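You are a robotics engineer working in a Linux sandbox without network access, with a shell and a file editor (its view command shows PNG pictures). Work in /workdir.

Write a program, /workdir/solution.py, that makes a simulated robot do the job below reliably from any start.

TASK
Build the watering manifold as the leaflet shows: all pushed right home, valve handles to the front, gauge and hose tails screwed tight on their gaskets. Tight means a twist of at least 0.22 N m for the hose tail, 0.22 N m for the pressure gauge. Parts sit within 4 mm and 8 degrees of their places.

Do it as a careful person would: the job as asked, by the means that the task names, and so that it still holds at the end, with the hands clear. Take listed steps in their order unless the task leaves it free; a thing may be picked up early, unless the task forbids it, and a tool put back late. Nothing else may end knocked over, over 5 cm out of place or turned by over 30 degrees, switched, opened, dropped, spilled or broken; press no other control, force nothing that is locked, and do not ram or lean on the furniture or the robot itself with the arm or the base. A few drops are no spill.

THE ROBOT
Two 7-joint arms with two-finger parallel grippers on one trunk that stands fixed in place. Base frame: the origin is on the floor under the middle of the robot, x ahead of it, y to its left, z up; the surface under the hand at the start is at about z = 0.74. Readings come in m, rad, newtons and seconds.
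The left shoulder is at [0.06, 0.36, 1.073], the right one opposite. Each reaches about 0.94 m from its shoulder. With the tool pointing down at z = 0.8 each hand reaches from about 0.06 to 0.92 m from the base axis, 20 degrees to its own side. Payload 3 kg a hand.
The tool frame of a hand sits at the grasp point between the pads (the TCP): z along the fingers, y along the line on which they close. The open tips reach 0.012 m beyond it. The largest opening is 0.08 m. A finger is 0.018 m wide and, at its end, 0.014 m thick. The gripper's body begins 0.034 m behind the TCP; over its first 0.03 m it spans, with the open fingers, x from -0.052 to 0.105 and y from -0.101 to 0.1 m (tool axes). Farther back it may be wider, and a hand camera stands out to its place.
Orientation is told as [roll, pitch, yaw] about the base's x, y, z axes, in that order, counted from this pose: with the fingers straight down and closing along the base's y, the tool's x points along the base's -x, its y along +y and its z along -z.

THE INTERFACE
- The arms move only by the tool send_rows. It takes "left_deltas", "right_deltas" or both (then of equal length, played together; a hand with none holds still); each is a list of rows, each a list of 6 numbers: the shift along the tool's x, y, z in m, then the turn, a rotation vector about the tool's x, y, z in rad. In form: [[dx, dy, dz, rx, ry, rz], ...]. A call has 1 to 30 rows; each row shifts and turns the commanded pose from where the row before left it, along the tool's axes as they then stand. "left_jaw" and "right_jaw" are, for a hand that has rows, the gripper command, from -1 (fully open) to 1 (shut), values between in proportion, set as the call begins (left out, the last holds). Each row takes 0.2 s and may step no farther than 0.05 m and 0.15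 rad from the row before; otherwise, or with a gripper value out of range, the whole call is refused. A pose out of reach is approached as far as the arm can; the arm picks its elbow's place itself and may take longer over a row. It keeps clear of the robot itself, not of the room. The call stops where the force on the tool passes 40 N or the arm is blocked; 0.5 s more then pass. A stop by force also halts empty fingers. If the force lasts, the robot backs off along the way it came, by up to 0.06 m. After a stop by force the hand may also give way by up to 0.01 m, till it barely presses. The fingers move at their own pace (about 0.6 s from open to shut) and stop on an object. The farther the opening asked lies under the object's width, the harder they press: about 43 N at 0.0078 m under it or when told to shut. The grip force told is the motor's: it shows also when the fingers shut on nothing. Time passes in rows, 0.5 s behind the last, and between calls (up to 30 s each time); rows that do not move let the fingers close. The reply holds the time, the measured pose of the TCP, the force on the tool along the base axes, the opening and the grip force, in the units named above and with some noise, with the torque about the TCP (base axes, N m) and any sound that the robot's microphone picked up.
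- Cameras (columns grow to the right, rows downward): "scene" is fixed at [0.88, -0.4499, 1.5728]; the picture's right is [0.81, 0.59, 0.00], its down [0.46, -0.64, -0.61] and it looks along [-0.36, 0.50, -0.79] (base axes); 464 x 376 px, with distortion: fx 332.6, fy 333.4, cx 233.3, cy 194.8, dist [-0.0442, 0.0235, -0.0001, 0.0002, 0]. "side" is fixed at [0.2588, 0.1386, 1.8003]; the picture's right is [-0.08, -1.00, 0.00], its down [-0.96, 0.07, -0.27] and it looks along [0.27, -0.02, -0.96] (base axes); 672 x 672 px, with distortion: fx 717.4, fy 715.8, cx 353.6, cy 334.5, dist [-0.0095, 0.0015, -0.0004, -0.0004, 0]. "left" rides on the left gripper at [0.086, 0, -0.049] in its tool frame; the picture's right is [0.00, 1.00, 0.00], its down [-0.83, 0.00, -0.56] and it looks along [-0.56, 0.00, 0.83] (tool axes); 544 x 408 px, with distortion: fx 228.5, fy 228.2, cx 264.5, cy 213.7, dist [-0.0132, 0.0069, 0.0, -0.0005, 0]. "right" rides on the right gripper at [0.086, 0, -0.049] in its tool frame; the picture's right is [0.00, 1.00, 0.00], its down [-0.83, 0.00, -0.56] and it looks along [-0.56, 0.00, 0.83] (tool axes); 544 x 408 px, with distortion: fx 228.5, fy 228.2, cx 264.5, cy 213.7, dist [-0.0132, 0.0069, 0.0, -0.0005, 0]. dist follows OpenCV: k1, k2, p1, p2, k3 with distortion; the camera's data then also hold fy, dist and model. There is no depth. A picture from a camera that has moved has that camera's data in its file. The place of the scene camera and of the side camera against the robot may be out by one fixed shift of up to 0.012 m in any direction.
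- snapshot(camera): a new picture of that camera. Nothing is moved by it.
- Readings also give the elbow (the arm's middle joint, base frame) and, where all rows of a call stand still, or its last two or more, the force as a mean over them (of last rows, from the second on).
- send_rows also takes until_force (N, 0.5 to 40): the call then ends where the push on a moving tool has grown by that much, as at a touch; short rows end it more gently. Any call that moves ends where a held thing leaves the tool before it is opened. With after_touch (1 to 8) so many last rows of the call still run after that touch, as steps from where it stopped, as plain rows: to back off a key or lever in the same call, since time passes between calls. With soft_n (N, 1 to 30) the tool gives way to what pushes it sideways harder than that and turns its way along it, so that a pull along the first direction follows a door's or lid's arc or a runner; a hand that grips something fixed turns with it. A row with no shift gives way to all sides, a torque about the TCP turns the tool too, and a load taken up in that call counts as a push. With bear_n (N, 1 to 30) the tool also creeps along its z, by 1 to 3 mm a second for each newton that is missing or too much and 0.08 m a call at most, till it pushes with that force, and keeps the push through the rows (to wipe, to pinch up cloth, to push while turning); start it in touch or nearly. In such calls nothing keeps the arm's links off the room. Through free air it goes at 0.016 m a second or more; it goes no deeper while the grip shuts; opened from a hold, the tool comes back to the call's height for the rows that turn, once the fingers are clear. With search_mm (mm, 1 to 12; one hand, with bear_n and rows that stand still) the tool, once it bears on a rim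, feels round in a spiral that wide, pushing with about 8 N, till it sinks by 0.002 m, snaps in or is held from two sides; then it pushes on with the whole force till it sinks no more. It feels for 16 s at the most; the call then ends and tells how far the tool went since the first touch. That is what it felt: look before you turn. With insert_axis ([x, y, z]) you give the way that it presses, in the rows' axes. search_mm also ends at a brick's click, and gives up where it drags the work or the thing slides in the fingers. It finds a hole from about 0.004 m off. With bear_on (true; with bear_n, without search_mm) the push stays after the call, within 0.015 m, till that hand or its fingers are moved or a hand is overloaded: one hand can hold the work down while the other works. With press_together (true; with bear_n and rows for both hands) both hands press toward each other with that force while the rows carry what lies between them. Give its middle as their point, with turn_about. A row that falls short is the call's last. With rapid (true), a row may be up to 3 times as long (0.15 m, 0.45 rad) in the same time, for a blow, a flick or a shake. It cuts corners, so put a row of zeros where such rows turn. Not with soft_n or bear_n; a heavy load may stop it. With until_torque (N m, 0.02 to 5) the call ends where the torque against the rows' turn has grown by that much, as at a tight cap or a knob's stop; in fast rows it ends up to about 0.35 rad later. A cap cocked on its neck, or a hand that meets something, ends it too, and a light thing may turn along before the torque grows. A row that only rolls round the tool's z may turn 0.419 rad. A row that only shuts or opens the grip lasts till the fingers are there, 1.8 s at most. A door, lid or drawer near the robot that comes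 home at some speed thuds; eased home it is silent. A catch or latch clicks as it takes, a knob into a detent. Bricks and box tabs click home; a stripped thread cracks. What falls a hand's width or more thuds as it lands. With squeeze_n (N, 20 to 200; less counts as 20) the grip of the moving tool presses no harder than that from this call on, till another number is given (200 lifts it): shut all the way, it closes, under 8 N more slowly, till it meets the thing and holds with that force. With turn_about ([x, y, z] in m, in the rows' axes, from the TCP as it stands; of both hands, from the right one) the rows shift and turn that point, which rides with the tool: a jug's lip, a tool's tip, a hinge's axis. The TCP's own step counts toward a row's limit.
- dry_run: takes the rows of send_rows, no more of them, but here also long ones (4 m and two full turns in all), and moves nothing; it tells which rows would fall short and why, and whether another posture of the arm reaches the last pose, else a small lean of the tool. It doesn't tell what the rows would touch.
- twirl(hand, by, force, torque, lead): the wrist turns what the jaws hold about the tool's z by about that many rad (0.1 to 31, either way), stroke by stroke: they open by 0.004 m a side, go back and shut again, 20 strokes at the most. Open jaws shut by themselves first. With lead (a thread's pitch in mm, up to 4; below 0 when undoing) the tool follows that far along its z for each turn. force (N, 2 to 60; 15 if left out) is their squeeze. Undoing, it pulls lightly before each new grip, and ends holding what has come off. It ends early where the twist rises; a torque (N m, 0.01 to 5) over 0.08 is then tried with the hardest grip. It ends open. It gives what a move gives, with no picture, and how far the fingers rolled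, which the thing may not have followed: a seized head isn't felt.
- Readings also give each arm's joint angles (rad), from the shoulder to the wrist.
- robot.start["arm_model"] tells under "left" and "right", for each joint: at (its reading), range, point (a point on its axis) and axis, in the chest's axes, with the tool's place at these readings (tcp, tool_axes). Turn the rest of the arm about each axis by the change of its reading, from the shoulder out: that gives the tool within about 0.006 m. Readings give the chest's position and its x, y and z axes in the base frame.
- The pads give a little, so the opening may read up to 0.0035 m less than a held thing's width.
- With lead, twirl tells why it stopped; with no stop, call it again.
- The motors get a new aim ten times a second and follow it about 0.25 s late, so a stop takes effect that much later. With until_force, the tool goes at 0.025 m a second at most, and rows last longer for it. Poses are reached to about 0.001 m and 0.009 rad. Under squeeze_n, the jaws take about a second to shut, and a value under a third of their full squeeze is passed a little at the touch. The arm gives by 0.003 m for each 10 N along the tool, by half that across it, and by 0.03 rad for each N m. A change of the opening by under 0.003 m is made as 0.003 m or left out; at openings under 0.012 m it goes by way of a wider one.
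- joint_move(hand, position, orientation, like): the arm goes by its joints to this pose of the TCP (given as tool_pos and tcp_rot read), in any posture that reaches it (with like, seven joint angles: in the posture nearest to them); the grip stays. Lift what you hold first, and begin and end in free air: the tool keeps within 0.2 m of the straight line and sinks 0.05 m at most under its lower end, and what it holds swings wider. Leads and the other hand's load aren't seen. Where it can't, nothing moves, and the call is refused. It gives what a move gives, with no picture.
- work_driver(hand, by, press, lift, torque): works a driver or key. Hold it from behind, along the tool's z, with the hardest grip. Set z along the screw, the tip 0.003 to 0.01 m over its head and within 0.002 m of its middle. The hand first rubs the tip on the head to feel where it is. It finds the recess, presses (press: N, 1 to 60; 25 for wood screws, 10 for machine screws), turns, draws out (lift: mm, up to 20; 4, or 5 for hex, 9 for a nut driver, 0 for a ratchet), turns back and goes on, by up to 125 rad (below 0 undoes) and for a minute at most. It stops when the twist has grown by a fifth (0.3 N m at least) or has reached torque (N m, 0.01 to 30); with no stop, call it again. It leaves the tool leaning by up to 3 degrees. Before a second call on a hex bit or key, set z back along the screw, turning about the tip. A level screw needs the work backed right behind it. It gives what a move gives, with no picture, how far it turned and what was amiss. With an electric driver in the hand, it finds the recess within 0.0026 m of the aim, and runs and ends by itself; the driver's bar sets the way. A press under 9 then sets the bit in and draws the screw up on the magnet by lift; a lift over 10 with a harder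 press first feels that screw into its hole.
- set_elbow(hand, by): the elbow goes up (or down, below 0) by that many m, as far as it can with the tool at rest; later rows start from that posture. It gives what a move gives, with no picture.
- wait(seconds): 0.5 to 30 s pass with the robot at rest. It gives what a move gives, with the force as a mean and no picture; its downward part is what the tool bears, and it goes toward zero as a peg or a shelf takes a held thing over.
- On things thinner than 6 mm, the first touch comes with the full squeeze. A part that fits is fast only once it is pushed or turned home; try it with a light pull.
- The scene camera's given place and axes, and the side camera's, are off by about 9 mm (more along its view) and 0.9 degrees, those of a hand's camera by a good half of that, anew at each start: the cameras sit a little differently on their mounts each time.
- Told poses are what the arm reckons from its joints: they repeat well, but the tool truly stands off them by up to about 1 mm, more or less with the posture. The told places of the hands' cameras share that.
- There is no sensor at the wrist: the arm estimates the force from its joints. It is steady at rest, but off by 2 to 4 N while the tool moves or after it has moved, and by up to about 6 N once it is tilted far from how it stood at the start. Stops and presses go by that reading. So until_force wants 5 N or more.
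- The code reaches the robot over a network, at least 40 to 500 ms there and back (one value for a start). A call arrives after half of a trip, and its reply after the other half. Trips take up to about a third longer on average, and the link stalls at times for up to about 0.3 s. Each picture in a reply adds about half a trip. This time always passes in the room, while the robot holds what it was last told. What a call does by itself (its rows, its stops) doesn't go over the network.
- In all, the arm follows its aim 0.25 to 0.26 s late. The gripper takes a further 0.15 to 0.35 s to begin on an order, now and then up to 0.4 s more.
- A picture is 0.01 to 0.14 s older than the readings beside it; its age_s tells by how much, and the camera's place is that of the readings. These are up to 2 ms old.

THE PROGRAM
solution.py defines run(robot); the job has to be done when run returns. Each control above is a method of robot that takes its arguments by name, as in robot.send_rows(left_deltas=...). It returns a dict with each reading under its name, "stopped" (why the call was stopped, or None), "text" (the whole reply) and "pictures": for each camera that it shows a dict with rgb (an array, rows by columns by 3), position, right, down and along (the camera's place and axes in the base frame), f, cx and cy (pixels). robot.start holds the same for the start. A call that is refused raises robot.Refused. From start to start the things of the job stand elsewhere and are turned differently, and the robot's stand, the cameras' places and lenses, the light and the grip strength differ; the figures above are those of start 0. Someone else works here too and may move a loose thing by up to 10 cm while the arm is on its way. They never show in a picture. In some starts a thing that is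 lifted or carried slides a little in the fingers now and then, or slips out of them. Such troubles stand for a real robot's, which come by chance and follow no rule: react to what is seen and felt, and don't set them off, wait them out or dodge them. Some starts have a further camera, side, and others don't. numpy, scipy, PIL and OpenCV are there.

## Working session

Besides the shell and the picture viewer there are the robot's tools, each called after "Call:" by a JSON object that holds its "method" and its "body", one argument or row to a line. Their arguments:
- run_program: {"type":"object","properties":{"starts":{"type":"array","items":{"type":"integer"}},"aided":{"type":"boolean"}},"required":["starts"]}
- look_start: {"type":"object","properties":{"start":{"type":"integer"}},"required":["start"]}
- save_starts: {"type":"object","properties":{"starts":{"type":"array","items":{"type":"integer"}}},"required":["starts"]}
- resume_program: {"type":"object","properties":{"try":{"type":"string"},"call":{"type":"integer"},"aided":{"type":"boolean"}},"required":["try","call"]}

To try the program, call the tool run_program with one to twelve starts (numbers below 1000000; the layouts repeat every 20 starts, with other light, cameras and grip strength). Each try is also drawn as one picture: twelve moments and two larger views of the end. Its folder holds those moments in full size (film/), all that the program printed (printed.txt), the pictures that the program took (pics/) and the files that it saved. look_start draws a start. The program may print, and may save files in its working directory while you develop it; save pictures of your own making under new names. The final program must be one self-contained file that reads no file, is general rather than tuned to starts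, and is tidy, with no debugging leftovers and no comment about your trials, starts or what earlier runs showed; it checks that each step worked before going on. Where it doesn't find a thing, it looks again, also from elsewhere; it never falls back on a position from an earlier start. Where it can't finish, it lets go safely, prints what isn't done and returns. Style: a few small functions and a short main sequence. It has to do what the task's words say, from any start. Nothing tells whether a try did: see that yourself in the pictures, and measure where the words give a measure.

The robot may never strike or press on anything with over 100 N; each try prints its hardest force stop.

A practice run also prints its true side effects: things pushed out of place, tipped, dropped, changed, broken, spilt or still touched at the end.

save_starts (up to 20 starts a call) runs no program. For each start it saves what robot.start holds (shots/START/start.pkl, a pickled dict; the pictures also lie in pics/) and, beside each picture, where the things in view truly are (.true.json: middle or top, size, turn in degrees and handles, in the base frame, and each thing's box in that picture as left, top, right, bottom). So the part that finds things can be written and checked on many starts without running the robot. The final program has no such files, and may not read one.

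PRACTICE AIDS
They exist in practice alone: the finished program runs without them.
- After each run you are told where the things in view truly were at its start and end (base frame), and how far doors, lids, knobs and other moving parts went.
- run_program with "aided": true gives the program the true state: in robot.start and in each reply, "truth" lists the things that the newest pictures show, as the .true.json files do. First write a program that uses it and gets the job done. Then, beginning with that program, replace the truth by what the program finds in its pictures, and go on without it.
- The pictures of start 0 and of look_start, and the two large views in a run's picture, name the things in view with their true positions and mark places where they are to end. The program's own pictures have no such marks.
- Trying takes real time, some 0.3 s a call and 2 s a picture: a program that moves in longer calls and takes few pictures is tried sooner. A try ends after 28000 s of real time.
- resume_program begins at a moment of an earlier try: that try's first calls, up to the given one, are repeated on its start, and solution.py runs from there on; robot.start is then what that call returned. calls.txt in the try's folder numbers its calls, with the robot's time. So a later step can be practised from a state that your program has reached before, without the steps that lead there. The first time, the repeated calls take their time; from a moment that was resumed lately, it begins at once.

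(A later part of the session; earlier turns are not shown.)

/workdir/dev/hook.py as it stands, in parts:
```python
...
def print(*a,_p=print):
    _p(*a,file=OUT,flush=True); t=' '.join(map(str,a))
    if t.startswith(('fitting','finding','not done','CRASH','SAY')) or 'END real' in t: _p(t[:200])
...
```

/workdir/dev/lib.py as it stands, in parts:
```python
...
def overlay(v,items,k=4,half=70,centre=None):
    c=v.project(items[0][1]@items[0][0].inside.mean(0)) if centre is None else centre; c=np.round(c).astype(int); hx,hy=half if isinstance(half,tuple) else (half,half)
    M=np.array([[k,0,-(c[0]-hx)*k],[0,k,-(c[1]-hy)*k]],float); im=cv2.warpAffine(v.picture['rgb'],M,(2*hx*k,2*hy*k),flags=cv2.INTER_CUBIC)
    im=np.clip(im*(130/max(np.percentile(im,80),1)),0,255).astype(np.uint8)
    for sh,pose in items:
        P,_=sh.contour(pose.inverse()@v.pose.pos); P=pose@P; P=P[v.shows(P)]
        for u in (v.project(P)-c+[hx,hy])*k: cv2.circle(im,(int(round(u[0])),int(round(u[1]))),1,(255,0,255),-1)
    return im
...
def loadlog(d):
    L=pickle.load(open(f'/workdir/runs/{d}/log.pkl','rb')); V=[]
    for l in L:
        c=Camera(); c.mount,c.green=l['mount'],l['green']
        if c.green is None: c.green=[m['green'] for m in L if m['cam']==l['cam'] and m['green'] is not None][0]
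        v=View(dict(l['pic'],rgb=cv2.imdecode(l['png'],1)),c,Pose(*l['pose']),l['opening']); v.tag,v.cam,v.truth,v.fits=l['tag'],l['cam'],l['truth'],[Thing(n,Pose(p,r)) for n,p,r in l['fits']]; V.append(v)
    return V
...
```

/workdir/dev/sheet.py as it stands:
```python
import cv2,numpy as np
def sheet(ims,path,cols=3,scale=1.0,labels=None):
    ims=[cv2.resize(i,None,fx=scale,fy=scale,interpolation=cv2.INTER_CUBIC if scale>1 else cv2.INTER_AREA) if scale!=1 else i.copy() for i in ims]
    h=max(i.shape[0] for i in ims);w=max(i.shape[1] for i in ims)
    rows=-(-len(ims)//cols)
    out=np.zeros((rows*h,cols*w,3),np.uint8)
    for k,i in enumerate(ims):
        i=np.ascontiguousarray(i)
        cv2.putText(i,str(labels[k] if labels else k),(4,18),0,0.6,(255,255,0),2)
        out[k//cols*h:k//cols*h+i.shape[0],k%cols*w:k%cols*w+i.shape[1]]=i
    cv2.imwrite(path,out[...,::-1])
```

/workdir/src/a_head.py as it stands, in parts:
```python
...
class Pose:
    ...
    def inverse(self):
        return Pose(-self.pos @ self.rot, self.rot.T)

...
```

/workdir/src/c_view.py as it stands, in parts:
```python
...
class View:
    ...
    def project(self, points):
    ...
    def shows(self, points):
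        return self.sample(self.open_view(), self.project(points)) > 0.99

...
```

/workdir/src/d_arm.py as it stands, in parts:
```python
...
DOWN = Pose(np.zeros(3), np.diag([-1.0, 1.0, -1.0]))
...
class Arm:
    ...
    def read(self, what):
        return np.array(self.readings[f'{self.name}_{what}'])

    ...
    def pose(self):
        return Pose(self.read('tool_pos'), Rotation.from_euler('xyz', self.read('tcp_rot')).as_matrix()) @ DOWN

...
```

```bash
cd /workdir; cut -c1-220 runs/041_start6/full.txt | grep -n "" | sed -n '4,14p' ; cut -c1-220 runs/041_start6/full.txt | sed -n '/STEP 5/,$p' | head -24; echo; cut -c1-220 runs/041_start7/full.txt | sed -n '/STEP 13/,$p' | head -50;  grep -h "yellow valve" runs/041_start7/full.txt | cut -c1-200 | head -5
```

```text
4:  79 #43 STEP 0 stop end
5:  79 #43 shift_aside gauge right cost 0.3 tilts 0 0 yaws 0 45 [ 589.4 -308.4  740. ] -> [495.9 156.  741. ]
6: 106 #46   v20 take gauge met 0.88 [ 588.9 -306.7  740. ] d [-0.5  1.7  0. ] [0. 0. 0.] 
7: 116 #51     held w 0.0486 f 27.3
8: 121 #54     send_rows right [496.6 156.  817.2] F [-0.5, 2.2, 1.4] w 0.0028 stopped in row 3 (right hand): the held thing left the tool 
9:fitting the stop end: the right hand did not get there: stopped in row 3 (right hand): the held thing left the tool; the commanded pose is now the measured one
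10: 127 #57     let go gap 30.6 free_hands
11: 141 #65   v22 look_at_stem stop end NOT SEEN met 0.40 like 0.02 d [0. 0. 0.] [0. 0. 0.] true [0.765, -0.209, 0.754] y-76 t0
12: 179 #87 survey 16 ['hose tail']
13: 179 #87 shift_aside adaptor right cost 0.3 tilts 0 0 yaws 15 60 [ 666.9 -275.3  740. ] -> [375.9  96.  741. ]
14: 194 #90   v34 take adaptor met 0.66 [ 666.9 -274.7  740. ] d [0.  0.6 0. ] [0. 0. 0.] true [0.667, -0.275, 0.765] y-155 t0
 415 #219 STEP 5 red valve
 415 #219 push_on red valve left cost 0.4 tilts 0 0 yaws -10 -30 [737.7 198.5 740. ] -> [619.2 142.1 841. ]
 421 #222   v56 take red valve met 0.59 [737.4 199.2 740. ] d [-0.2  0.7  0. ] [0.  0.  1.7] true [0.727, 0.195, 0.778] y-70 t0
 430 #227     held w 0.0400 f 28.2
 430 #228     send_rows left [737.1 198.6 944.2] F [0.4, 0.8, -0.2] w 0.0 stopped in row 4 (left hand): the held thing left the tool 
fitting the red valve: the left hand did not get there: stopped in row 4 (left hand): the held thing left the tool; the commanded pose is now the measured one
 432 #228     let go gap 52.9 free_hands
 448 #239   v58 look_at_stem red valve NOT SEEN met 0.17 like 0.06 d [0. 0. 0.] [0. 0. 0.] true [0.712, 0.21, 0.758] y-35 t90
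 488 #260 survey 16 ['hose tail', 'red valve']
 488 #260 shift_aside red valve left cost 3.7 tilts 42 47 yaws 53 -66 [682.4 183.2 761.1] -> [478.5 182.5 741. ]
 506 #264   v70 take red valve met 0.54 [680.8 187.5 761.1] d [-1.6  4.3  0. ] [-0.  -0.  -3.1] true [0.712, 0.21, 0.758] y-35 t90
fitting the red valve: the fingers did not close on the red valve
 531 #278   v71 look_at_stem red valve NOT SEEN met 0.17 like 0.06 d [0. 0. 0.] [0. 0. 0.] true [0.711, 0.207, 0.758] y-40 t90
 570 #299 survey 16 ['hose tail', 'red valve']
 570 #299 shift_aside red valve left cost 3.7 tilts 42 47 yaws 51 -68 [679.9 182.8 761.1] -> [466.9 198.2 741. ]
 588 #303   v83 take red valve met 0.51 [677.8 187.6 761.1] d [-2.1  4.8  0. ] [ 0.  -0.  -5.7] true [0.711, 0.207, 0.758] y-40 t90
fitting the red valve: the fingers did not close on the red valve
 612 #317   v84 look_at_stem red valve NOT SEEN met 0.17 like 0.06 d [0. 0. 0.] [0. 0. 0.] true [0.71, 0.206, 0.757] y-44 t90
 651 #338 survey 16 ['hose tail', 'red valve']
 651 #338 shift_aside red valve left cost 3.7 tilts 41 47 yaws 44 149 [676.2 184.8 761.1] -> [449.8 177.3 741. ]
 671 #342   v96 take red valve met 0.53 [675.1 188.1 761.1] d [-1.   3.4  0. ] [-0.   0.  -2.9] true [0.71, 0.206, 0.757] y-44 t90
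fitting the red valve: the fingers did not close on the red valve
 696 #356   v97 look_at_stem red valve NOT SEEN met 0.16 like 0.06 d [0. 0. 0.] [0. 0. 0.] true [0.708, 0.203, 0.757] y-48 t90
 733 #377 survey 16 ['hose tail', 'red valve']

 915 #480 STEP 13 hose tail
 921 #491 screw_on hose tail right cost 0.5 tilts 0 0 yaws 15 44 [389.8 -38.7 740. ] -> [567.8 142.4 906.5]
 932 #494   v70 take hose tail met 0.75 [390.7 -38.2 740. ] d [0.9 0.5 0. ] [0. 0. 0.] true [0.39, -0.039, 0.761] y-105 t0
 942 #499     held w 0.0340 f 40.8
 948 #503   v72 held hose tail [-0.6  0.  -0.5 -0.1] 0.71 [-0.4  0.  -0.6  0.1] 0.72  true-nominal(tool) [ 0.3 -1.3 -0.5] t0 F40.5
 948 #503   v72 misplacement red valve met 0.54 [ 0.6  2.6 -0. ] true [0.557, 0.142, 0.879] y-90 t0
 956 #509     send_rows right [568.6 144.1 931.9] F [0.2, -1.2, -2.0] w 0.034 UNTIL 
fitting the hose tail: the left hand did not get there: it fell short
 980 #529     joint_move left [ 330.1  559.8 1079.7] F [0.7, -1.2, 0.5] w 0.0522  
 989 #533     send_rows right [393.8 -35.8 831. ] F [1.1, 0.0, -1.0] w 0.0343 stopped in row 6 (right hand): the force on the tool passed its limit at 40 N (the readings are from after the stop) 
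 991 #533     let go gap -93.3 free_hands
1009 #541   v73 look_at_stem hose tail NOT SEEN met 0.08 like 0.00 d [0. 0. 0.] [0. 0. 0.] true [0.393, -0.031, 0.835] y-106 t0
1049 #562 survey 16 ['hose tail']
1058 #573 screw_on hose tail right cost 0.6 tilts 0 0 yaws 29 44 [ 396.5 -152.1  740. ] -> [567.8 142.4 906.5]
1068 #576   v85 take hose tail met 0.81 [ 396.8 -151.5  740. ] d [0.3 0.6 0. ] [0. 0. 0.] true [0.396, -0.153, 0.761] y-90 t0
1078 #581     held w 0.0340 f 41.7
1085 #585   v87 held hose tail [-0.2 -0.6  0.1 -0.1] 0.73 [-0.2 -0.6  0.2  0.1] 0.78  true-nominal(tool) [ 0.7 -0.3 -0.5] t0 F40.6
1085 #585   v87 misplacement red valve met 0.14 [0. 0. 0.] true [0.382, -0.027, 0.778] y-112 t0
fitting the hose tail: the fingers did not close on the red valve
1139 #619     let go gap -166.0 put_down
1157 #628     joint_move left [ 561.6  147.4 1080.2] F [-0.4, -0.3, -0.8] w 0.08  
1166 #632   v88 look_at_stem hose tail NOT SEEN met 0.09 like 0.00 d [0. 0. 0.] [0. 0. 0.] true [0.393, -0.031, 0.835] y-106 t0
1209 #653 survey 16 ['hose tail']
1218 #664 screw_on hose tail left cost 0.6 tilts 0 0 yaws -15 -45 [ 397.7 -155.1  740. ] -> [567.8 142.4 906.5]
1231 #667   v100 take hose tail met 0.81 [ 398.1 -155.1  740. ] d [ 0.3 -0.   0. ] [0. 0. 0.] true [0.398, -0.155, 0.761] y-90 t0
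1242 #672     held w 0.0350 f 40.9
1248 #676   v102 held hose tail [ 0.2 -0.3 -0.1 -0.1] 0.72 [ 0.2 -0.3 -0.1 -0.1] 0.72  true-nominal(tool) [ 0.9 -0.4 -0. ] t0 F41.4
1248 #676   v102 misplacement red valve met 0.15 [0. 0. 0.] true [0.382, -0.027, 0.778] y-112 t0
fitting the hose tail: the fingers did not close on the red valve
1306 #707     let go gap -166.6 put_down
1330 #720   v103 look_at_stem hose tail NOT SEEN met 0.07 like 0.00 d [0. 0. 0.] [0. 0. 0.] true [0.393, -0.031, 0.835] y-106 t0
1374 #741 survey 16 ['hose tail']
1382 #752 screw_on hose tail left cost 0.6 tilts 0 0 yaws -15 -45 [ 398.7 -154.1  740. ] -> [567.8 142.4 906.5]
1396 #755   v115 take hose tail met 0.76 [ 398.4 -154.7  740. ] d [-0.3 -0.6  0. ] [0. 0. 0.] true [0.398, -0.155, 0.761] y-90 t0
1406 #760     held w 0.0350 f 40.4
1413 #764   v117 held hose tail [ 0.3  0.1 -0.   0.1] 0.78 [0.2 0.  0.1 0.4] 0.81  true-nominal(tool) [-0.2 -0.2 -0.7] t0 F40.9
1413 #764   v117 misplacement red valve met 0.15 [0. 0. 0.] true [0.382, -0.027, 0.778] y-112 t0
fitting the hose tail: the fingers did not close on the red valve
1463 #787     let go gap -166.4 put_down
1486 #800   v118 look_at_stem hose tail NOT SEEN met 0.09 like 0.00 d [0. 0. 0.] [0. 0. 0.] true [0.393, -0.031, 0.835] y-106 t0
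1528 #821 survey 16 ['hose tail']
1538 #832 screw_on hose tail left cost 0.6 tilts 0 0 yaws -15 -45 [ 399.5 -154.5  740. ] -> [567.8 142.4 906.5]
1551 #835   v130 take hose tail met 0.75 [ 399.5 -155.   740. ] d [ 0.  -0.5  0. ] [0. 0. 0.] true [0.399, -0.155, 0.761] y-90 t0
1561 #840     held w 0.0350 f 41.1
1568 #844   v132 held hose tail [-0.3 -0.2 -0.2  0.1] 0.78 [-0.3 -0.2 -0.3  0.1] 0.78  true-nominal(tool) [-0.3 -0.5 -0.4] t0 F40.7
1568 #844   v132 misplacement red valve met 0.13 [0. 0. 0.] true [0.382, -0.027, 0.778] y-112 t0
fitting the hose tail: the fingers did not close on the red valve
1619 #868     let go gap -166.6 put_down
1642 #881   v133 look_at_stem hose tail NOT SEEN met 0.09 like 0.00 d [0. 0. 0.] [0. 0. 0.] true [0.393, -0.031, 0.835] y-106 t0
1683 #902 survey 16 ['hose tail']
 417 #205 STEP 7 yellow valve
 417 #205 push_on yellow valve right cost 0.6 tilts 0 0 yaws 109 -30 [433.7 157.7 740. ] -> [567.7 -47.6 841. ]
 423 #209   v50 take yellow valve met 0.51 [433.4 158.  740. ] d [-0.4  0.3  0. ] [0.  0.  0.1] true [0.442, 0.15, 0.778] y49 t0
 442 #218   v52 held yellow valve [ 0.8  0.8  0.7 -0.1] 0.50 [ 0.7  0.7  0.8 -0.1] 0.52  true-nominal(tool) [ 1.7 -0.6  0.8] t0 F40.7
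 460 #228   v53 confirm yellow valve SEEN met 0.55 like 0.80 d [-1.   0.9  0.5] [0.2 0.  1.3] true [0.557, -0.047, 0.879] y-91 t0
```

```bash
cd /workdir && cut -c1-200 runs/041_start11/full.txt | sed -n '/STEP 7/,/STEP 8/p;/STEP 9/,$p' | head -90; grep -B14 -A8 "^fitting the riser: the riser is not" runs/041_start11/full.txt | cut -c1-200
```

```text
 611 #295 STEP 7 yellow valve
 611 #295 push_on yellow valve right cost 0.6 tilts 0 0 yaws 32 30 [419.5 281.7 740. ] -> [617.9  53.4 841. ]
 627 #301   v78 take yellow valve met 0.59 [420.1 280.4 740. ] d [ 0.6 -1.3  0. ] [ 0.   0.  -0.9] true [0.408, 0.281, 0.778] y-87 t0
 637 #306     held w 0.0399 f 33.9
 643 #310   v80 held yellow valve [ 0.2  0.  -0.1 -0.1] 0.54 [ 0.2  0.  -0.1 -0.1] 0.55  true-nominal(tool) [ 1.   1.8 -0. ] t0 F33.6
 643 #310   v80 misplacement riser met 0.64 [ 0.9 -2.1  0. ] true [0.618, 0.053, 0.83] y120 t0
 650 #313     send_rows right [619.2  52.6 890.8] F [-1.3, 0.0, 1.2] w 0.0399 UNTIL 
 653 #313     let go gap -0.4 push_on
 657 #316   v81 confirm yellow valve SEEN met 0.54 like 0.76 d [-0.9 -0.5  0.8] [-0.1  0.1 -1.4] true [0.607, 0.052, 0.879] y-89 t0
 657 #316 STEP 8 adaptor
 694 #335 STEP 9 gasket
 694 #335 lay_gasket gasket left cost 2.3 tilts 0 0 yaws -58 -14 [503.6  53.9 760.7] -> [617.4 243.4 905. ]
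 706 #339     joint_move right [ 330.  -560.  1079.8] F [-1.0, -0.4, -0.1] w 0.0527  
 715 #343   v86 take gasket met 0.89 [503.   54.  760.7] d [-0.6  0.1  0. ] [0. 0. 0.] true [0.503, 0.054, 0.761] y-89 t0
 766 #373     send_rows left [503.5  53.8 763.5] F [-0.5, 0.2, -1.0] w 0.0333 stopped in row 1 (left hand): the held thing left the tool 
 783 #384     held w 0.0333 f 0.0
 790 #388   v88 held gasket [ 0.3 -0.8  0.  -0.3] 0.24 [ 0.3 -0.8  0.  -0.3] 0.24  true-nominal(tool) [ 91.3 -93.8 183.2] t0 F0.1
 790 #388   v88 misplacement red valve met 0.65 [-0.9 -0.3 -0. ] true [0.607, 0.242, 0.879] y-91 t0
 804 #398     let go gap 7.6 lay_gasket
fitting the gasket: the gasket is not on the spigot
 836 #418   v89 misplacement red valve met 0.74 [-0.3 -0.5 -0. ] true [0.607, 0.242, 0.879] y-91 t0
 885 #444 survey 17 ['hose tail', 'hose tail']
 885 #444 lay_gasket gasket left cost 2.3 tilts 0 0 yaws -58 -14 [503.7  54.3 760.7] -> [617.4 243.4 905. ]
 904 #448   v100 take gasket met 0.89 [503.3  53.8 760.7] d [-0.4 -0.5  0. ] [0. 0. 0.] true [0.503, 0.053, 0.761] y-92 t0
 951 #474     held w 0.0333 f 0.7
 958 #478   v102 held gasket [ 0.1 -0.   0.1 -0.1] 0.16 [ 0.1 -0.   0.1 -0.1] 0.16  true-nominal(tool) [ 89.4 -96.3 184.2] t0 F0.0
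 958 #478   v102 misplacement red valve met 0.63 [-0.7 -0.7 -0. ] true [0.607, 0.242, 0.879] y-91 t0
 962 #480     let go gap 7.5 lay_gasket
fitting the gasket: the gasket is not on the spigot
 991 #497   v103 misplacement red valve met 0.72 [ 0.2 -0.7 -0. ] true [0.607, 0.242, 0.879] y-91 t0
1041 #523 survey 17 ['hose tail', 'hose tail']
1041 #523 lay_gasket gasket left cost 2.3 tilts 0 0 yaws -58 -14 [503.7  53.9 760.7] -> [617.4 243.4 905. ]
1059 #527   v114 take gasket met 0.97 [503.6  54.  760.7] d [-0.1  0.1  0. ] [0. 0. 0.] true [0.504, 0.053, 0.761] y-94 t0
1095 #547     held w 0.0337 f 0.7
1101 #551   v116 held gasket [ 0.  -0.5  0.2  0.2] 0.35 [ 0.  -0.5  0.2  0.2] 0.35  true-nominal(tool) [-1.3  0.2  5.6] t1 F0.5
1101 #551   v116 misplacement red valve met 0.62 [-0.6 -0.6 -0. ] true [0.607, 0.242, 0.879] y-91 t0
1115 #561     let go gap 7.9 lay_gasket
1123 #567     send_rows left [617.1 243.2 918.4] F [-0.4, -0.6, -0.3] w 0.0291 UNTIL 
1130 #569 STEP 10 gasket
1130 #569 lay_gasket gasket left cost 2.4 tilts 0 0 yaws -28 -44 [500.6 183.8 760.7] -> [617.7 148.4 905. ]
1138 #572   v117 take gasket met 0.84 [500.8 184.3 760.7] d [0.3 0.4 0. ] [0. 0. 0.] true [0.5, 0.184, 0.761] y-89 t0
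1177 #593     held w 0.0337 f 0.9
1184 #597   v119 held gasket [ 0.5 -0.3  0.8  0. ] 0.82 [ 0.5 -0.3  0.8  0. ] 0.82  true-nominal(tool) [ 0.1 -0.1  0.6] t0 F1.1
1184 #597   v119 misplacement blue valve met 0.57 [ 1.1 -1.5 -0. ] true [0.607, 0.147, 0.879] y-89 t0
1193 #602     let go gap 8.9 lay_gasket
1210 #615     send_rows left [618.9 147.2 918.4] F [0.3, 0.5, -0.5] w 0.0287 UNTIL 
1217 #617 STEP 11 gasket
1217 #617 lay_gasket gasket left cost 2.5 tilts 0 0 yaws -28 -44 [502.1 118.8 760.7] -> [617.9  53.4 905. ]
1223 #620   v120 take gasket met 0.89 [502.4 119.6 760.7] d [0.3 0.8 0. ] [0. 0. 0.] true [0.502, 0.119, 0.761] y-89 t0
1249 #637     held w 0.0342 f 1.8
1255 #641   v122 held gasket [ 0.8  0.4  0.9 -0.1] 0.74 [ 0.8  0.4  0.9 -0.1] 0.74  true-nominal(tool) [0.5 0.4 0.7] t0 F1.2
1255 #641   v122 misplacement yellow valve met 0.49 [-0.9  1.8 -0. ] true [0.608, 0.049, 0.879] y-76 t0
1260 #643     let go gap 10.5 lay_gasket
1276 #655     send_rows left [617.3  54.6 932. ] F [-0.7, 0.5, 1.0] w 0.0291 UNTIL 
1287 #660     send_rows left [617.2  55.  918.3] F [-0.6, 0.7, -0.4] w 0.0291 UNTIL 
1294 #662 STEP 12 gasket
1294 #662 lay_gasket gasket right cost 2.0 tilts 0 0 yaws 31 90 [505.3 -11.1 760.7] -> [618.1 -41.6 879. ]
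1306 #666   v123 take gasket met 0.84 [505.8 -12.1 760.7] d [ 0.5 -0.9  0. ] [0. 0. 0.] true [0.505, -0.011, 0.761] y-89 t0
1331 #681     held w 0.0342 f 1.3
1333 #683     send_rows right [ 618.8  -41.4 1000.2] F [-0.5, 1.3, -0.3] w 0.0337  {'heard': 'thud'}
1337 #685   v125 held gasket [-0.1  0.1 -0.2 -0. ] 0.12 [-0.1  0.1 -0.2 -0. ] 0.12  true-nominal(tool) [-92.4   7.6  13.6] t0 F0.0
1337 #685   v125 misplacement adaptor met 0.73 [-0.3 -0.5  0. ] true [0.618, -0.043, 0.866] y75 t0
1343 #688     let go gap 7.8 lay_gasket
1352 #694     send_rows right [618.5 -42.1 889.4] F [0.0, 0.1, -0.2] w 0.0287 UNTIL 
fitting the gasket: the gasket is not on the spigot
1376 #705   v126 misplacement adaptor met 0.70 [0.9 0.1 0. ] true [0.618, -0.042, 0.866] y75 t0
1381 #709     send_rows right [619.7 -42.  889.3] F [0.4, 0.2, 1.4] w 0.0287 UNTIL 
1432 #733 survey 16 ['hose tail', 'hose tail']
fitting the gasket: no gasket is in sight
1450 #742   v137 misplacement adaptor met 0.74 [1. 0. 0.] true [0.618, -0.042, 0.866] y75 t0
1478 #758     joint_move right [ 329.8 -560.3 1080.1] F [-1.4, 0.0, 0.2] w 0.0449  
1519 #780 survey 16 ['hose tail', 'hose tail']
fitting the gasket: no gasket is in sight
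1539 #789   v148 misplacement adaptor met 0.73 [ 0.8 -0.1 -0. ] true [0.618, -0.042, 0.866] y75 t0
1546 #794     send_rows right [618.9 -41.7 889.4] F [0.8, -0.2, 1.2] w 0.0294 UNTIL 
1597 #818 survey 16 ['hose tail', 'hose tail']
fitting the gasket: no gasket is in sight
1617 #827   v159 misplacement adaptor met 0.66 [ 1.  -0.2 -0. ] true [0.618, -0.042, 0.866] y75 t0
1683 #862 survey 16 ['hose tail', 'hose tail']
fitting the gasket: no gasket is in sight
1703 #871   v170 misplacement adaptor met 0.70 [ 1.  -0.2  0. ] true [0.618, -0.042, 0.866] y75 t0
1766 #905 survey 16 ['hose tail', 'hose tail']
fitting the gasket: no gasket is in sight
not done: fitting the gasket, and what comes after it
1788 #913 END real 2052
 350 #162   v48 held riser [0.5 0.5 0.1 0.5] 0.74 [ 0.4  0.5 -1.   1.4] 0.74  true-nominal(tool) [ 0.6  0.8 -0.2] t0 F34.2
 350 #162   v48 misplacement manifold met 0.70 [-0.4 -0.1 -0. ] 
 365 #173     send_rows left [618.3  52.6 853.5] F [-1.8, -1.0, 1.6] w 0.0257 UNTIL 
 368 #173     let go gap -0.4 push_on
 371 #176   v49 confirm riser SEEN met 0.67 like 0.91 d [ 0.2  0.2 -0.1] [-0.   0.3 -0. ] true [0.618, 0.053, 0.83] y120 t0
 371 #176 STEP 4 riser
 371 #176 push_on riser left cost 0.7 tilts 15 14 yaws 29 -29 [679.2 137.9 740. ] -> [618.1 -41.6 795. ]
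 378 #179   v50 take riser met 0.92 [679.  137.7 740. ] d [-0.2 -0.1  0. ] [0. 0. 0.] true [0.679, 0.137, 0.775] y-122 t0
 383 #182     send_rows left [680.2 137.6 797.9] F [-0.6, -0.3, -1.2] w 0.0257 stopped in row 1 (left hand): the force on the tool passed its limit at 40 N (the readings are from after the stop) 
 387 #184     held w 0.0257 f 0.2
 393 #188   v52 held riser [-0.2 -0.1 -0.1 -0.2] 0.07 [-1.6 -0.4  6.7 11.5] 0.26 USED true-nominal(tool) [31.9 82.1 62.9] t0 F0.1
 393 #188   v52 misplacement manifold met 0.73 [-0.2 -0.1  0. ] 
 403 #191     let go gap -19.7 push_on
 407 #194   v53 confirm riser NOT SEEN met 0.27 like 0.08 d [0. 0. 0.] [0. 0. 0.] true [0.618, 0.053, 0.83] y120 t0
fitting the riser: the riser is not seen in its place
 432 #205   v54 look_at_stem riser NOT SEEN met 0.26 like 0.19 d [0. 0. 0.] [0. 0. 0.] true [0.618, 0.053, 0.83] y120 t0
 475 #227 survey 17 ['hose tail', 'hose tail']
 475 #227 push_on riser left cost 0.7 tilts 15 14 yaws 29 -29 [679.8 138.1 740. ] -> [618.1 -41.6 795. ]
 495 #231   v66 take riser met 0.93 [679.4 138.2 740. ] d [-0.4  0.1  0. ] [0. 0. 0.] true [0.679, 0.137, 0.775] y-120 t0
 504 #236     held w 0.0257 f 34.1
 510 #240   v68 held riser [ 0.3 -0.1  0.2 -0.3] 0.72 [ 0.3 -0.1  0.2 -0.3] 0.72  true-nominal(tool) [ 0.6  0.7 -0.1] t1 F34.1
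 510 #240   v68 misplacement manifold met 0.68 [-0.1 -0.1  0. ] 
 520 #246     send_rows left [619.1 -42.9 851.1] F [0.6, -1.1, 1.3] w 0.0257 UNTIL 
```

```bash
cd /workdir && cat > /tmp/t1.py <<'E'
exec(open('/workdir/dev/lib.py').read())
V=loadlog('041_start6'); ims=[]
for i in (70,83): ims.append(overlay(V[i],[(V[i].fits[0].shape,V[i].fits[0].pose)],k=3,half=(85,75)))
g=np.array([0.4966,0.156,0.76]); near=sorted(range(23,33),key=lambda i:np.linalg.norm(V[i].pose.pos-g)+(not V[i].shows(g[None])[0]))[:1]
for i in near: ims.append(overlay(V[i],[],k=3,half=(85,75),centre=V[i].project(g)))
W=loadlog('041_start11'); g=np.array([0.559,-0.057,0.742]); near=sorted(range(127,137),key=lambda i:np.linalg.norm(W[i].pose.pos-g)+(not W[i].shows(g[None])[0]))[:3]
for i in near: ims.append(overlay(W[i],[],k=3,half=(85,75),centre=W[i].project(g)))
cv2.imwrite('/workdir/v/a.png',np.vstack([np.hstack(ims[:3]),np.hstack(ims[3:])])[...,::-1])
for d,U in (('11',W),('7',loadlog('041_start7'))):
  last=None
  for i,v in enumerate(U):
    r={t['name'][:3]:t['yaw'] for t in v.truth or [] if 'valve' in t['name'] and t['centre'][2]>0.87}
    ch={k:x for k,x in r.items() if last is None or k not in last or abs(last[k]-x)>1}
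    if ch: print(d,i,v.tag,v.cam,ch)
    last={**(last or {}),**r}
E
python /tmp/t1.py; cut -c1-200 runs/041_start11/full.txt | sed -n '/STEP 8/,/STEP 9/p'
```

```text
11 72 present left {'red': -90.0}
11 76 present left {'blu': -89.0}
11 80 present right {'yel': -89.0}
11 87 take left {'yel': -77.0}
7 44 present left {'red': -89.0}
7 48 present right {'blu': -91.0}
7 52 present right {'yel': -91.0}
7 62 take left {'yel': -83.0}
 657 #316 STEP 8 adaptor
 657 #316 push_on adaptor right cost 0.3 tilts 0 0 yaws 15 45 [ 461.2 -199.7  740. ] -> [618.1 -41.6 841. ]
 664 #320   v82 take adaptor met 0.62 [ 460.9 -200.   740. ] d [-0.3 -0.3  0. ] [0. 0. 0.] true [0.46, -0.199, 0.765] y44 t0
 674 #325     held w 0.0367 f 34.0
 681 #329   v84 held adaptor [ 0.4  0.3  0.3 -0. ] 0.63 [0.4 0.3 0.3 0. ] 0.64  true-nominal(tool) [0.3 1.1 0.1] t0 F34.6
 681 #329   v84 misplacement riser met 0.69 [ 0.  -2.1  0. ] true [0.618, -0.042, 0.83] y-180 t0
 687 #332     send_rows right [618.7 -42.8 868.2] F [-1.2, 0.0, 3.0] w 0.0367 UNTIL 
 690 #332     let go gap -0.3 push_on
 694 #335   v85 confirm adaptor SEEN met 0.69 like 0.47 d [-0.3 -0.5 -0.2] [-0.1  0.1 -0. ] true [0.618, -0.043, 0.866] y75 t0
 694 #335 STEP 9 gasket
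```

View /workdir/v/a.png

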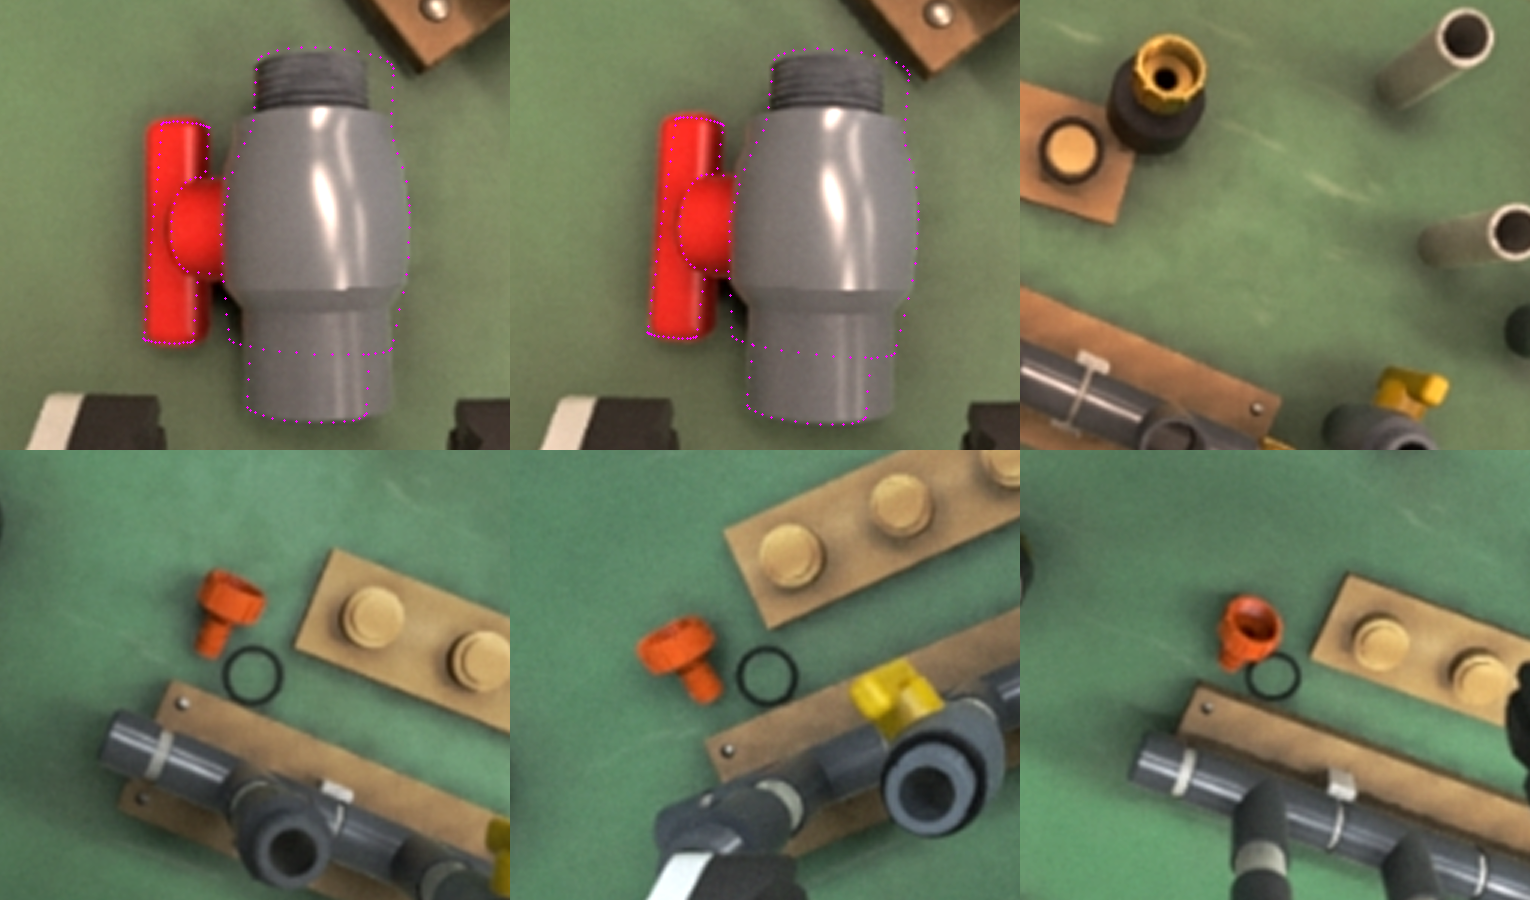

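```bash
cd /workdir && cat > /tmp/t1.py <<'E'
exec(open('/workdir/dev/lib.py').read())
np.set_printoptions(precision=0)
for d in ('041_start11','041_start7','041_start9','040_start4','040_start2'):
  U=loadlog(d); H={}
  for i,v in enumerate(U):
    for t in v.truth or []:
        if 'valve' in t['name'] and t['centre'][2]>0.87: H[t['name'][:3]]=t
    if v.tag=='take' and i and U[i-1].tag=='take' and len(H)==3:
        out=[]
        for k,t in H.items():
            p=v.tool.inverse()@(np.array([t['centre'][0]-0.025,t['centre'][1],0.8545]))
            if np.hypot(*p[:2])<0.14: out.append('%s y%d %s'%(k,t['yaw'],p*1000))
        print(d,i,v.cam,U[i-1].fits[0].name,v.tool.pos*1000,'yaw %d'%np.degrees((v.tool@DOWN).yaw),*out,'seen',[t['name'][:3] for t in v.truth if 'valve' in t['name']],[t['name'][:3]+str(t['yaw']) for t in U[i-1].truth if 'valve' in t['name']])
E
python /tmp/t1.py; sed -n '505,533p' runs/041_start7/calls.txt | cut -c1-260
```

```text
041_start11 83 right adaptor [ 461. -200.  768.] yaw 14 seen ['red', 'blu', 'yel'] ['red-91.0', 'blu-89.0', 'yel-89.0']
041_start11 87 left gasket [502.  54. 764.] yaw -62 blu y-89 [ 46. 113. -91.] yel y-77 [-40.  70. -91.] seen ['red', 'blu', 'yel'] ['red-91.0', 'blu-89.0', 'yel-89.0']
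041_start11 101 left gasket [504.  53. 764.] yaw -64 blu y-89 [ 51. 111. -91.] yel y-76 [-38.  70. -91.] seen ['red', 'blu', 'yel'] ['red-91.0', 'blu-89.0', 'yel-77.0']
041_start11 115 left gasket [504.  54. 764.] yaw -60 blu y-89 [ 42. 113. -91.] yel y-76 [-44.  66. -91.] seen ['red', 'blu', 'yel'] ['red-91.0', 'blu-89.0', 'yel-76.0']
041_start11 118 left gasket [501. 184. 763.] yaw -32 red y-91 [-37.  92. -92.] blu y-89 [-88.  12. -92.] seen ['red', 'blu', 'yel'] ['red-91.0', 'blu-89.0', 'yel-76.0']
041_start11 121 left gasket [502. 120. 763.] yaw -32 blu y-89 [-53.  66. -91.] yel y-76 [-107.  -16.  -90.] seen ['red', 'blu', 'yel'] ['red-91.0', 'blu-89.0', 'yel-76.0']
041_start11 124 right gasket [507. -12. 763.] yaw 25 yel y-76 [-96.  23. -91.] seen ['red', 'blu', 'yel'] ['red-91.0', 'blu-89.0', 'yel-76.0']
041_start7 55 right adaptor [331.  70. 769.] yaw 59 seen ['red', 'blu', 'yel'] ['red-89.0', 'blu-90.0', 'yel-91.0']
041_start7 59 right gasket [ 463. -137.  764.] yaw 25 yel y-91 [-101.   52.  -91.] seen ['red', 'blu', 'yel'] ['red-89.0', 'blu-90.0', 'yel-91.0']
041_start7 62 left gasket [464. -73. 763.] yaw -37 blu y-90 [ 18. 137. -91.] yel y-83 [-40.  61. -91.] seen ['red', 'blu', 'yel'] ['red-90.0', 'blu-90.0', 'yel-91.0']
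041_start7 65 left gasket [466.  58. 764.] yaw -4 red y-90 [-58.  90. -91.] blu y-91 [-67.  -5. -91.] yel y-83 [ -76. -100.  -91.] seen ['red', 'blu', 'yel'] ['red-90.0', 'blu-91.0', 'yel-83.0']
041_start7 68 left gasket [465.  -8. 764.] yaw -6 blu y-91 [-61.  62. -91.] yel y-83 [-72. -33. -91.] seen ['red', 'blu', 'yel'] ['red-90.0', 'blu-91.0', 'yel-83.0']
041_start7 71 right hose tail [391. -39. 758.] yaw 15 seen ['red', 'blu', 'yel'] ['red-90.0', 'blu-91.0', 'yel-83.0']
041_start7 86 right hose tail [ 397. -152.  758.] yaw 30 seen ['red', 'blu', 'yel'] ['red-112.0', 'blu-91.0', 'yel-83.0']
041_start7 101 left hose tail [ 398. -155.  758.] yaw -15 seen ['red', 'blu', 'yel'] ['red-112.0', 'blu-91.0', 'yel-83.0']
041_start7 116 left hose tail [ 398. -155.  758.] yaw -15 seen ['red', 'blu', 'yel'] ['red-112.0', 'blu-91.0', 'yel-83.0']
041_start7 131 left hose tail [ 400. -156.  759.] yaw -15 seen ['red', 'blu', 'yel'] ['red-112.0', 'blu-91.0', 'yel-83.0']
041_start9 55 right adaptor [ 521. -217.  768.] yaw 15 seen ['red', 'blu', 'yel'] ['red-88.0', 'blu-89.0', 'yel-91.0']
041_start9 59 left gasket [551. 134. 764.] yaw -31 red y-88 [-65.  49. -90.] blu y-89 [-116.  -32.  -90.] seen ['red', 'blu', 'yel'] ['red-88.0', 'blu-89.0', 'yel-91.0']
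041_start9 62 right gasket [566. -59. 764.] yaw 30 blu y-89 [-110.   58.  -91.] yel y-91 [-63. -24. -91.] seen ['red', 'blu', 'yel'] ['red-88.0', 'blu-89.0', 'yel-91.0']
041_start9 65 right gasket [556.  71. 764.] yaw 27 red y-88 [-100.   27.  -91.] blu y-89 [-56. -57. -90.] seen ['red', 'blu', 'yel'] ['red-88.0', 'blu-89.0', 'yel-91.0']
041_start9 68 right gasket [561.   6. 763.] yaw 0 blu y-89 [-71.  40. -92.] yel y-91 [-71. -55. -91.] seen ['red', 'blu', 'yel'] ['red-88.0', 'blu-89.0', 'yel-91.0']
041_start9 82 right gasket [560.   7. 764.] yaw 4 blu y-89 [-75.  34. -91.] yel y-91 [-68. -60. -91.] seen ['red', 'blu', 'yel'] ['red-88.0', 'blu-89.0', 'yel-91.0']
041_start9 85 left hose tail [418. -69. 757.] yaw -44 seen ['red', 'blu', 'yel'] ['red-88.0', 'blu-89.0', 'yel-91.0']
041_start9 89 right hose tail [ 536. -293.  757.] yaw 0 seen ['red', 'blu', 'yel'] ['red-89.0', 'blu-89.0', 'yel-91.0']
041_start9 93 right hose tail [ 572. -151.  758.] yaw 14 yel y-91 [-84.  84. -97.] seen ['red', 'blu', 'yel'] ['red-89.0', 'blu-90.0', 'yel-91.0']
041_start9 97 right gauge [ 416. -280.  786.] yaw 15 seen ['red', 'blu', 'yel'] ['red-89.0', 'blu-90.0', 'yel-90.0']
040_start4 82 left adaptor [357.  65. 768.] yaw -44 seen ['red', 'blu', 'yel'] ['red-89.0', 'blu-90.0', 'yel-89.0']
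040_start4 86 left gasket [520. 236. 764.] yaw -1 red y-89 [-62.   8. -91.] blu y-90 [-64. -87. -91.] seen ['red', 'blu', 'yel'] ['red-89.0', 'blu-90.0', 'yel-89.0']
040_start4 90 left gasket [523. 172. 764.] yaw -4 red y-89 [-55.  74. -91.] blu y-90 [-61. -21. -91.] yel y-89 [ -68. -115.  -90.] seen ['red', 'blu', 'yel'] ['red-89.0', 'blu-90.0', 'yel-89.0']
040_start4 94 left gasket [526. 106. 764.] yaw 0 blu y-90 [-57.  40. -91.] yel y-89 [-56. -55. -90.] seen ['red', 'blu', 'yel'] ['red-89.0', 'blu-90.0', 'yel-89.0']
040_start4 98 left gasket [528.  42. 764.] yaw -32 blu y-90 [ -6. 119. -89.] yel y-88 [-56.  39. -81.] seen ['red', 'blu', 'yel'] ['red-89.0', 'blu-90.0', 'yel-88.0']
040_start2 69 right adaptor [ 648. -229.  768.] yaw 15 seen ['red', 'blu', 'yel'] ['red-87.0', 'blu-91.0', 'yel-91.0']
040_start2 73 right gasket [ 453. -142.  764.] yaw 20 yel y-91 [-91.  14. -91.] seen ['red', 'blu', 'yel'] ['red-87.0', 'blu-91.0', 'yel-91.0']
040_start2 89 right gasket [458. -77. 764.] yaw 24 blu y-91 [-98.  37. -91.] yel y-91 [-59. -50. -91.] seen ['red', 'blu', 'yel'] ['red-88.0', 'blu-91.0', 'yel-91.0']
505 952.3 s send_rows
506 953.5 s send_rows
507 954.7 s send_rows
508 955.8 s send_rows
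509 957.5 s send_rows
510 958.1 s dry_run
511 958.5 s dry_run
512 958.9 s dry_run
513 959.5 s dry_run
514 959.8 s dry_run
515 960.2 s dry_run
516 960.6 s dry_run
517 961.0 s dry_run
518 961.6 s dry_run
519 964.5 s send_rows
520 966.0 s send_rows
521 967.1 s send_rows
522 968.3 s send_rows
523 969.8 s send_rows
524 972.0 s send_rows
525 973.1 s send_rows
526 975.8 s send_rows
527 979.4 s send_rows
528 980.5 s send_rows
529 983.6 s joint_move
530 984.7 s send_rows
531 985.9 s send_rows
532 988.8 s send_rows
533 991.0 s send_rows
```

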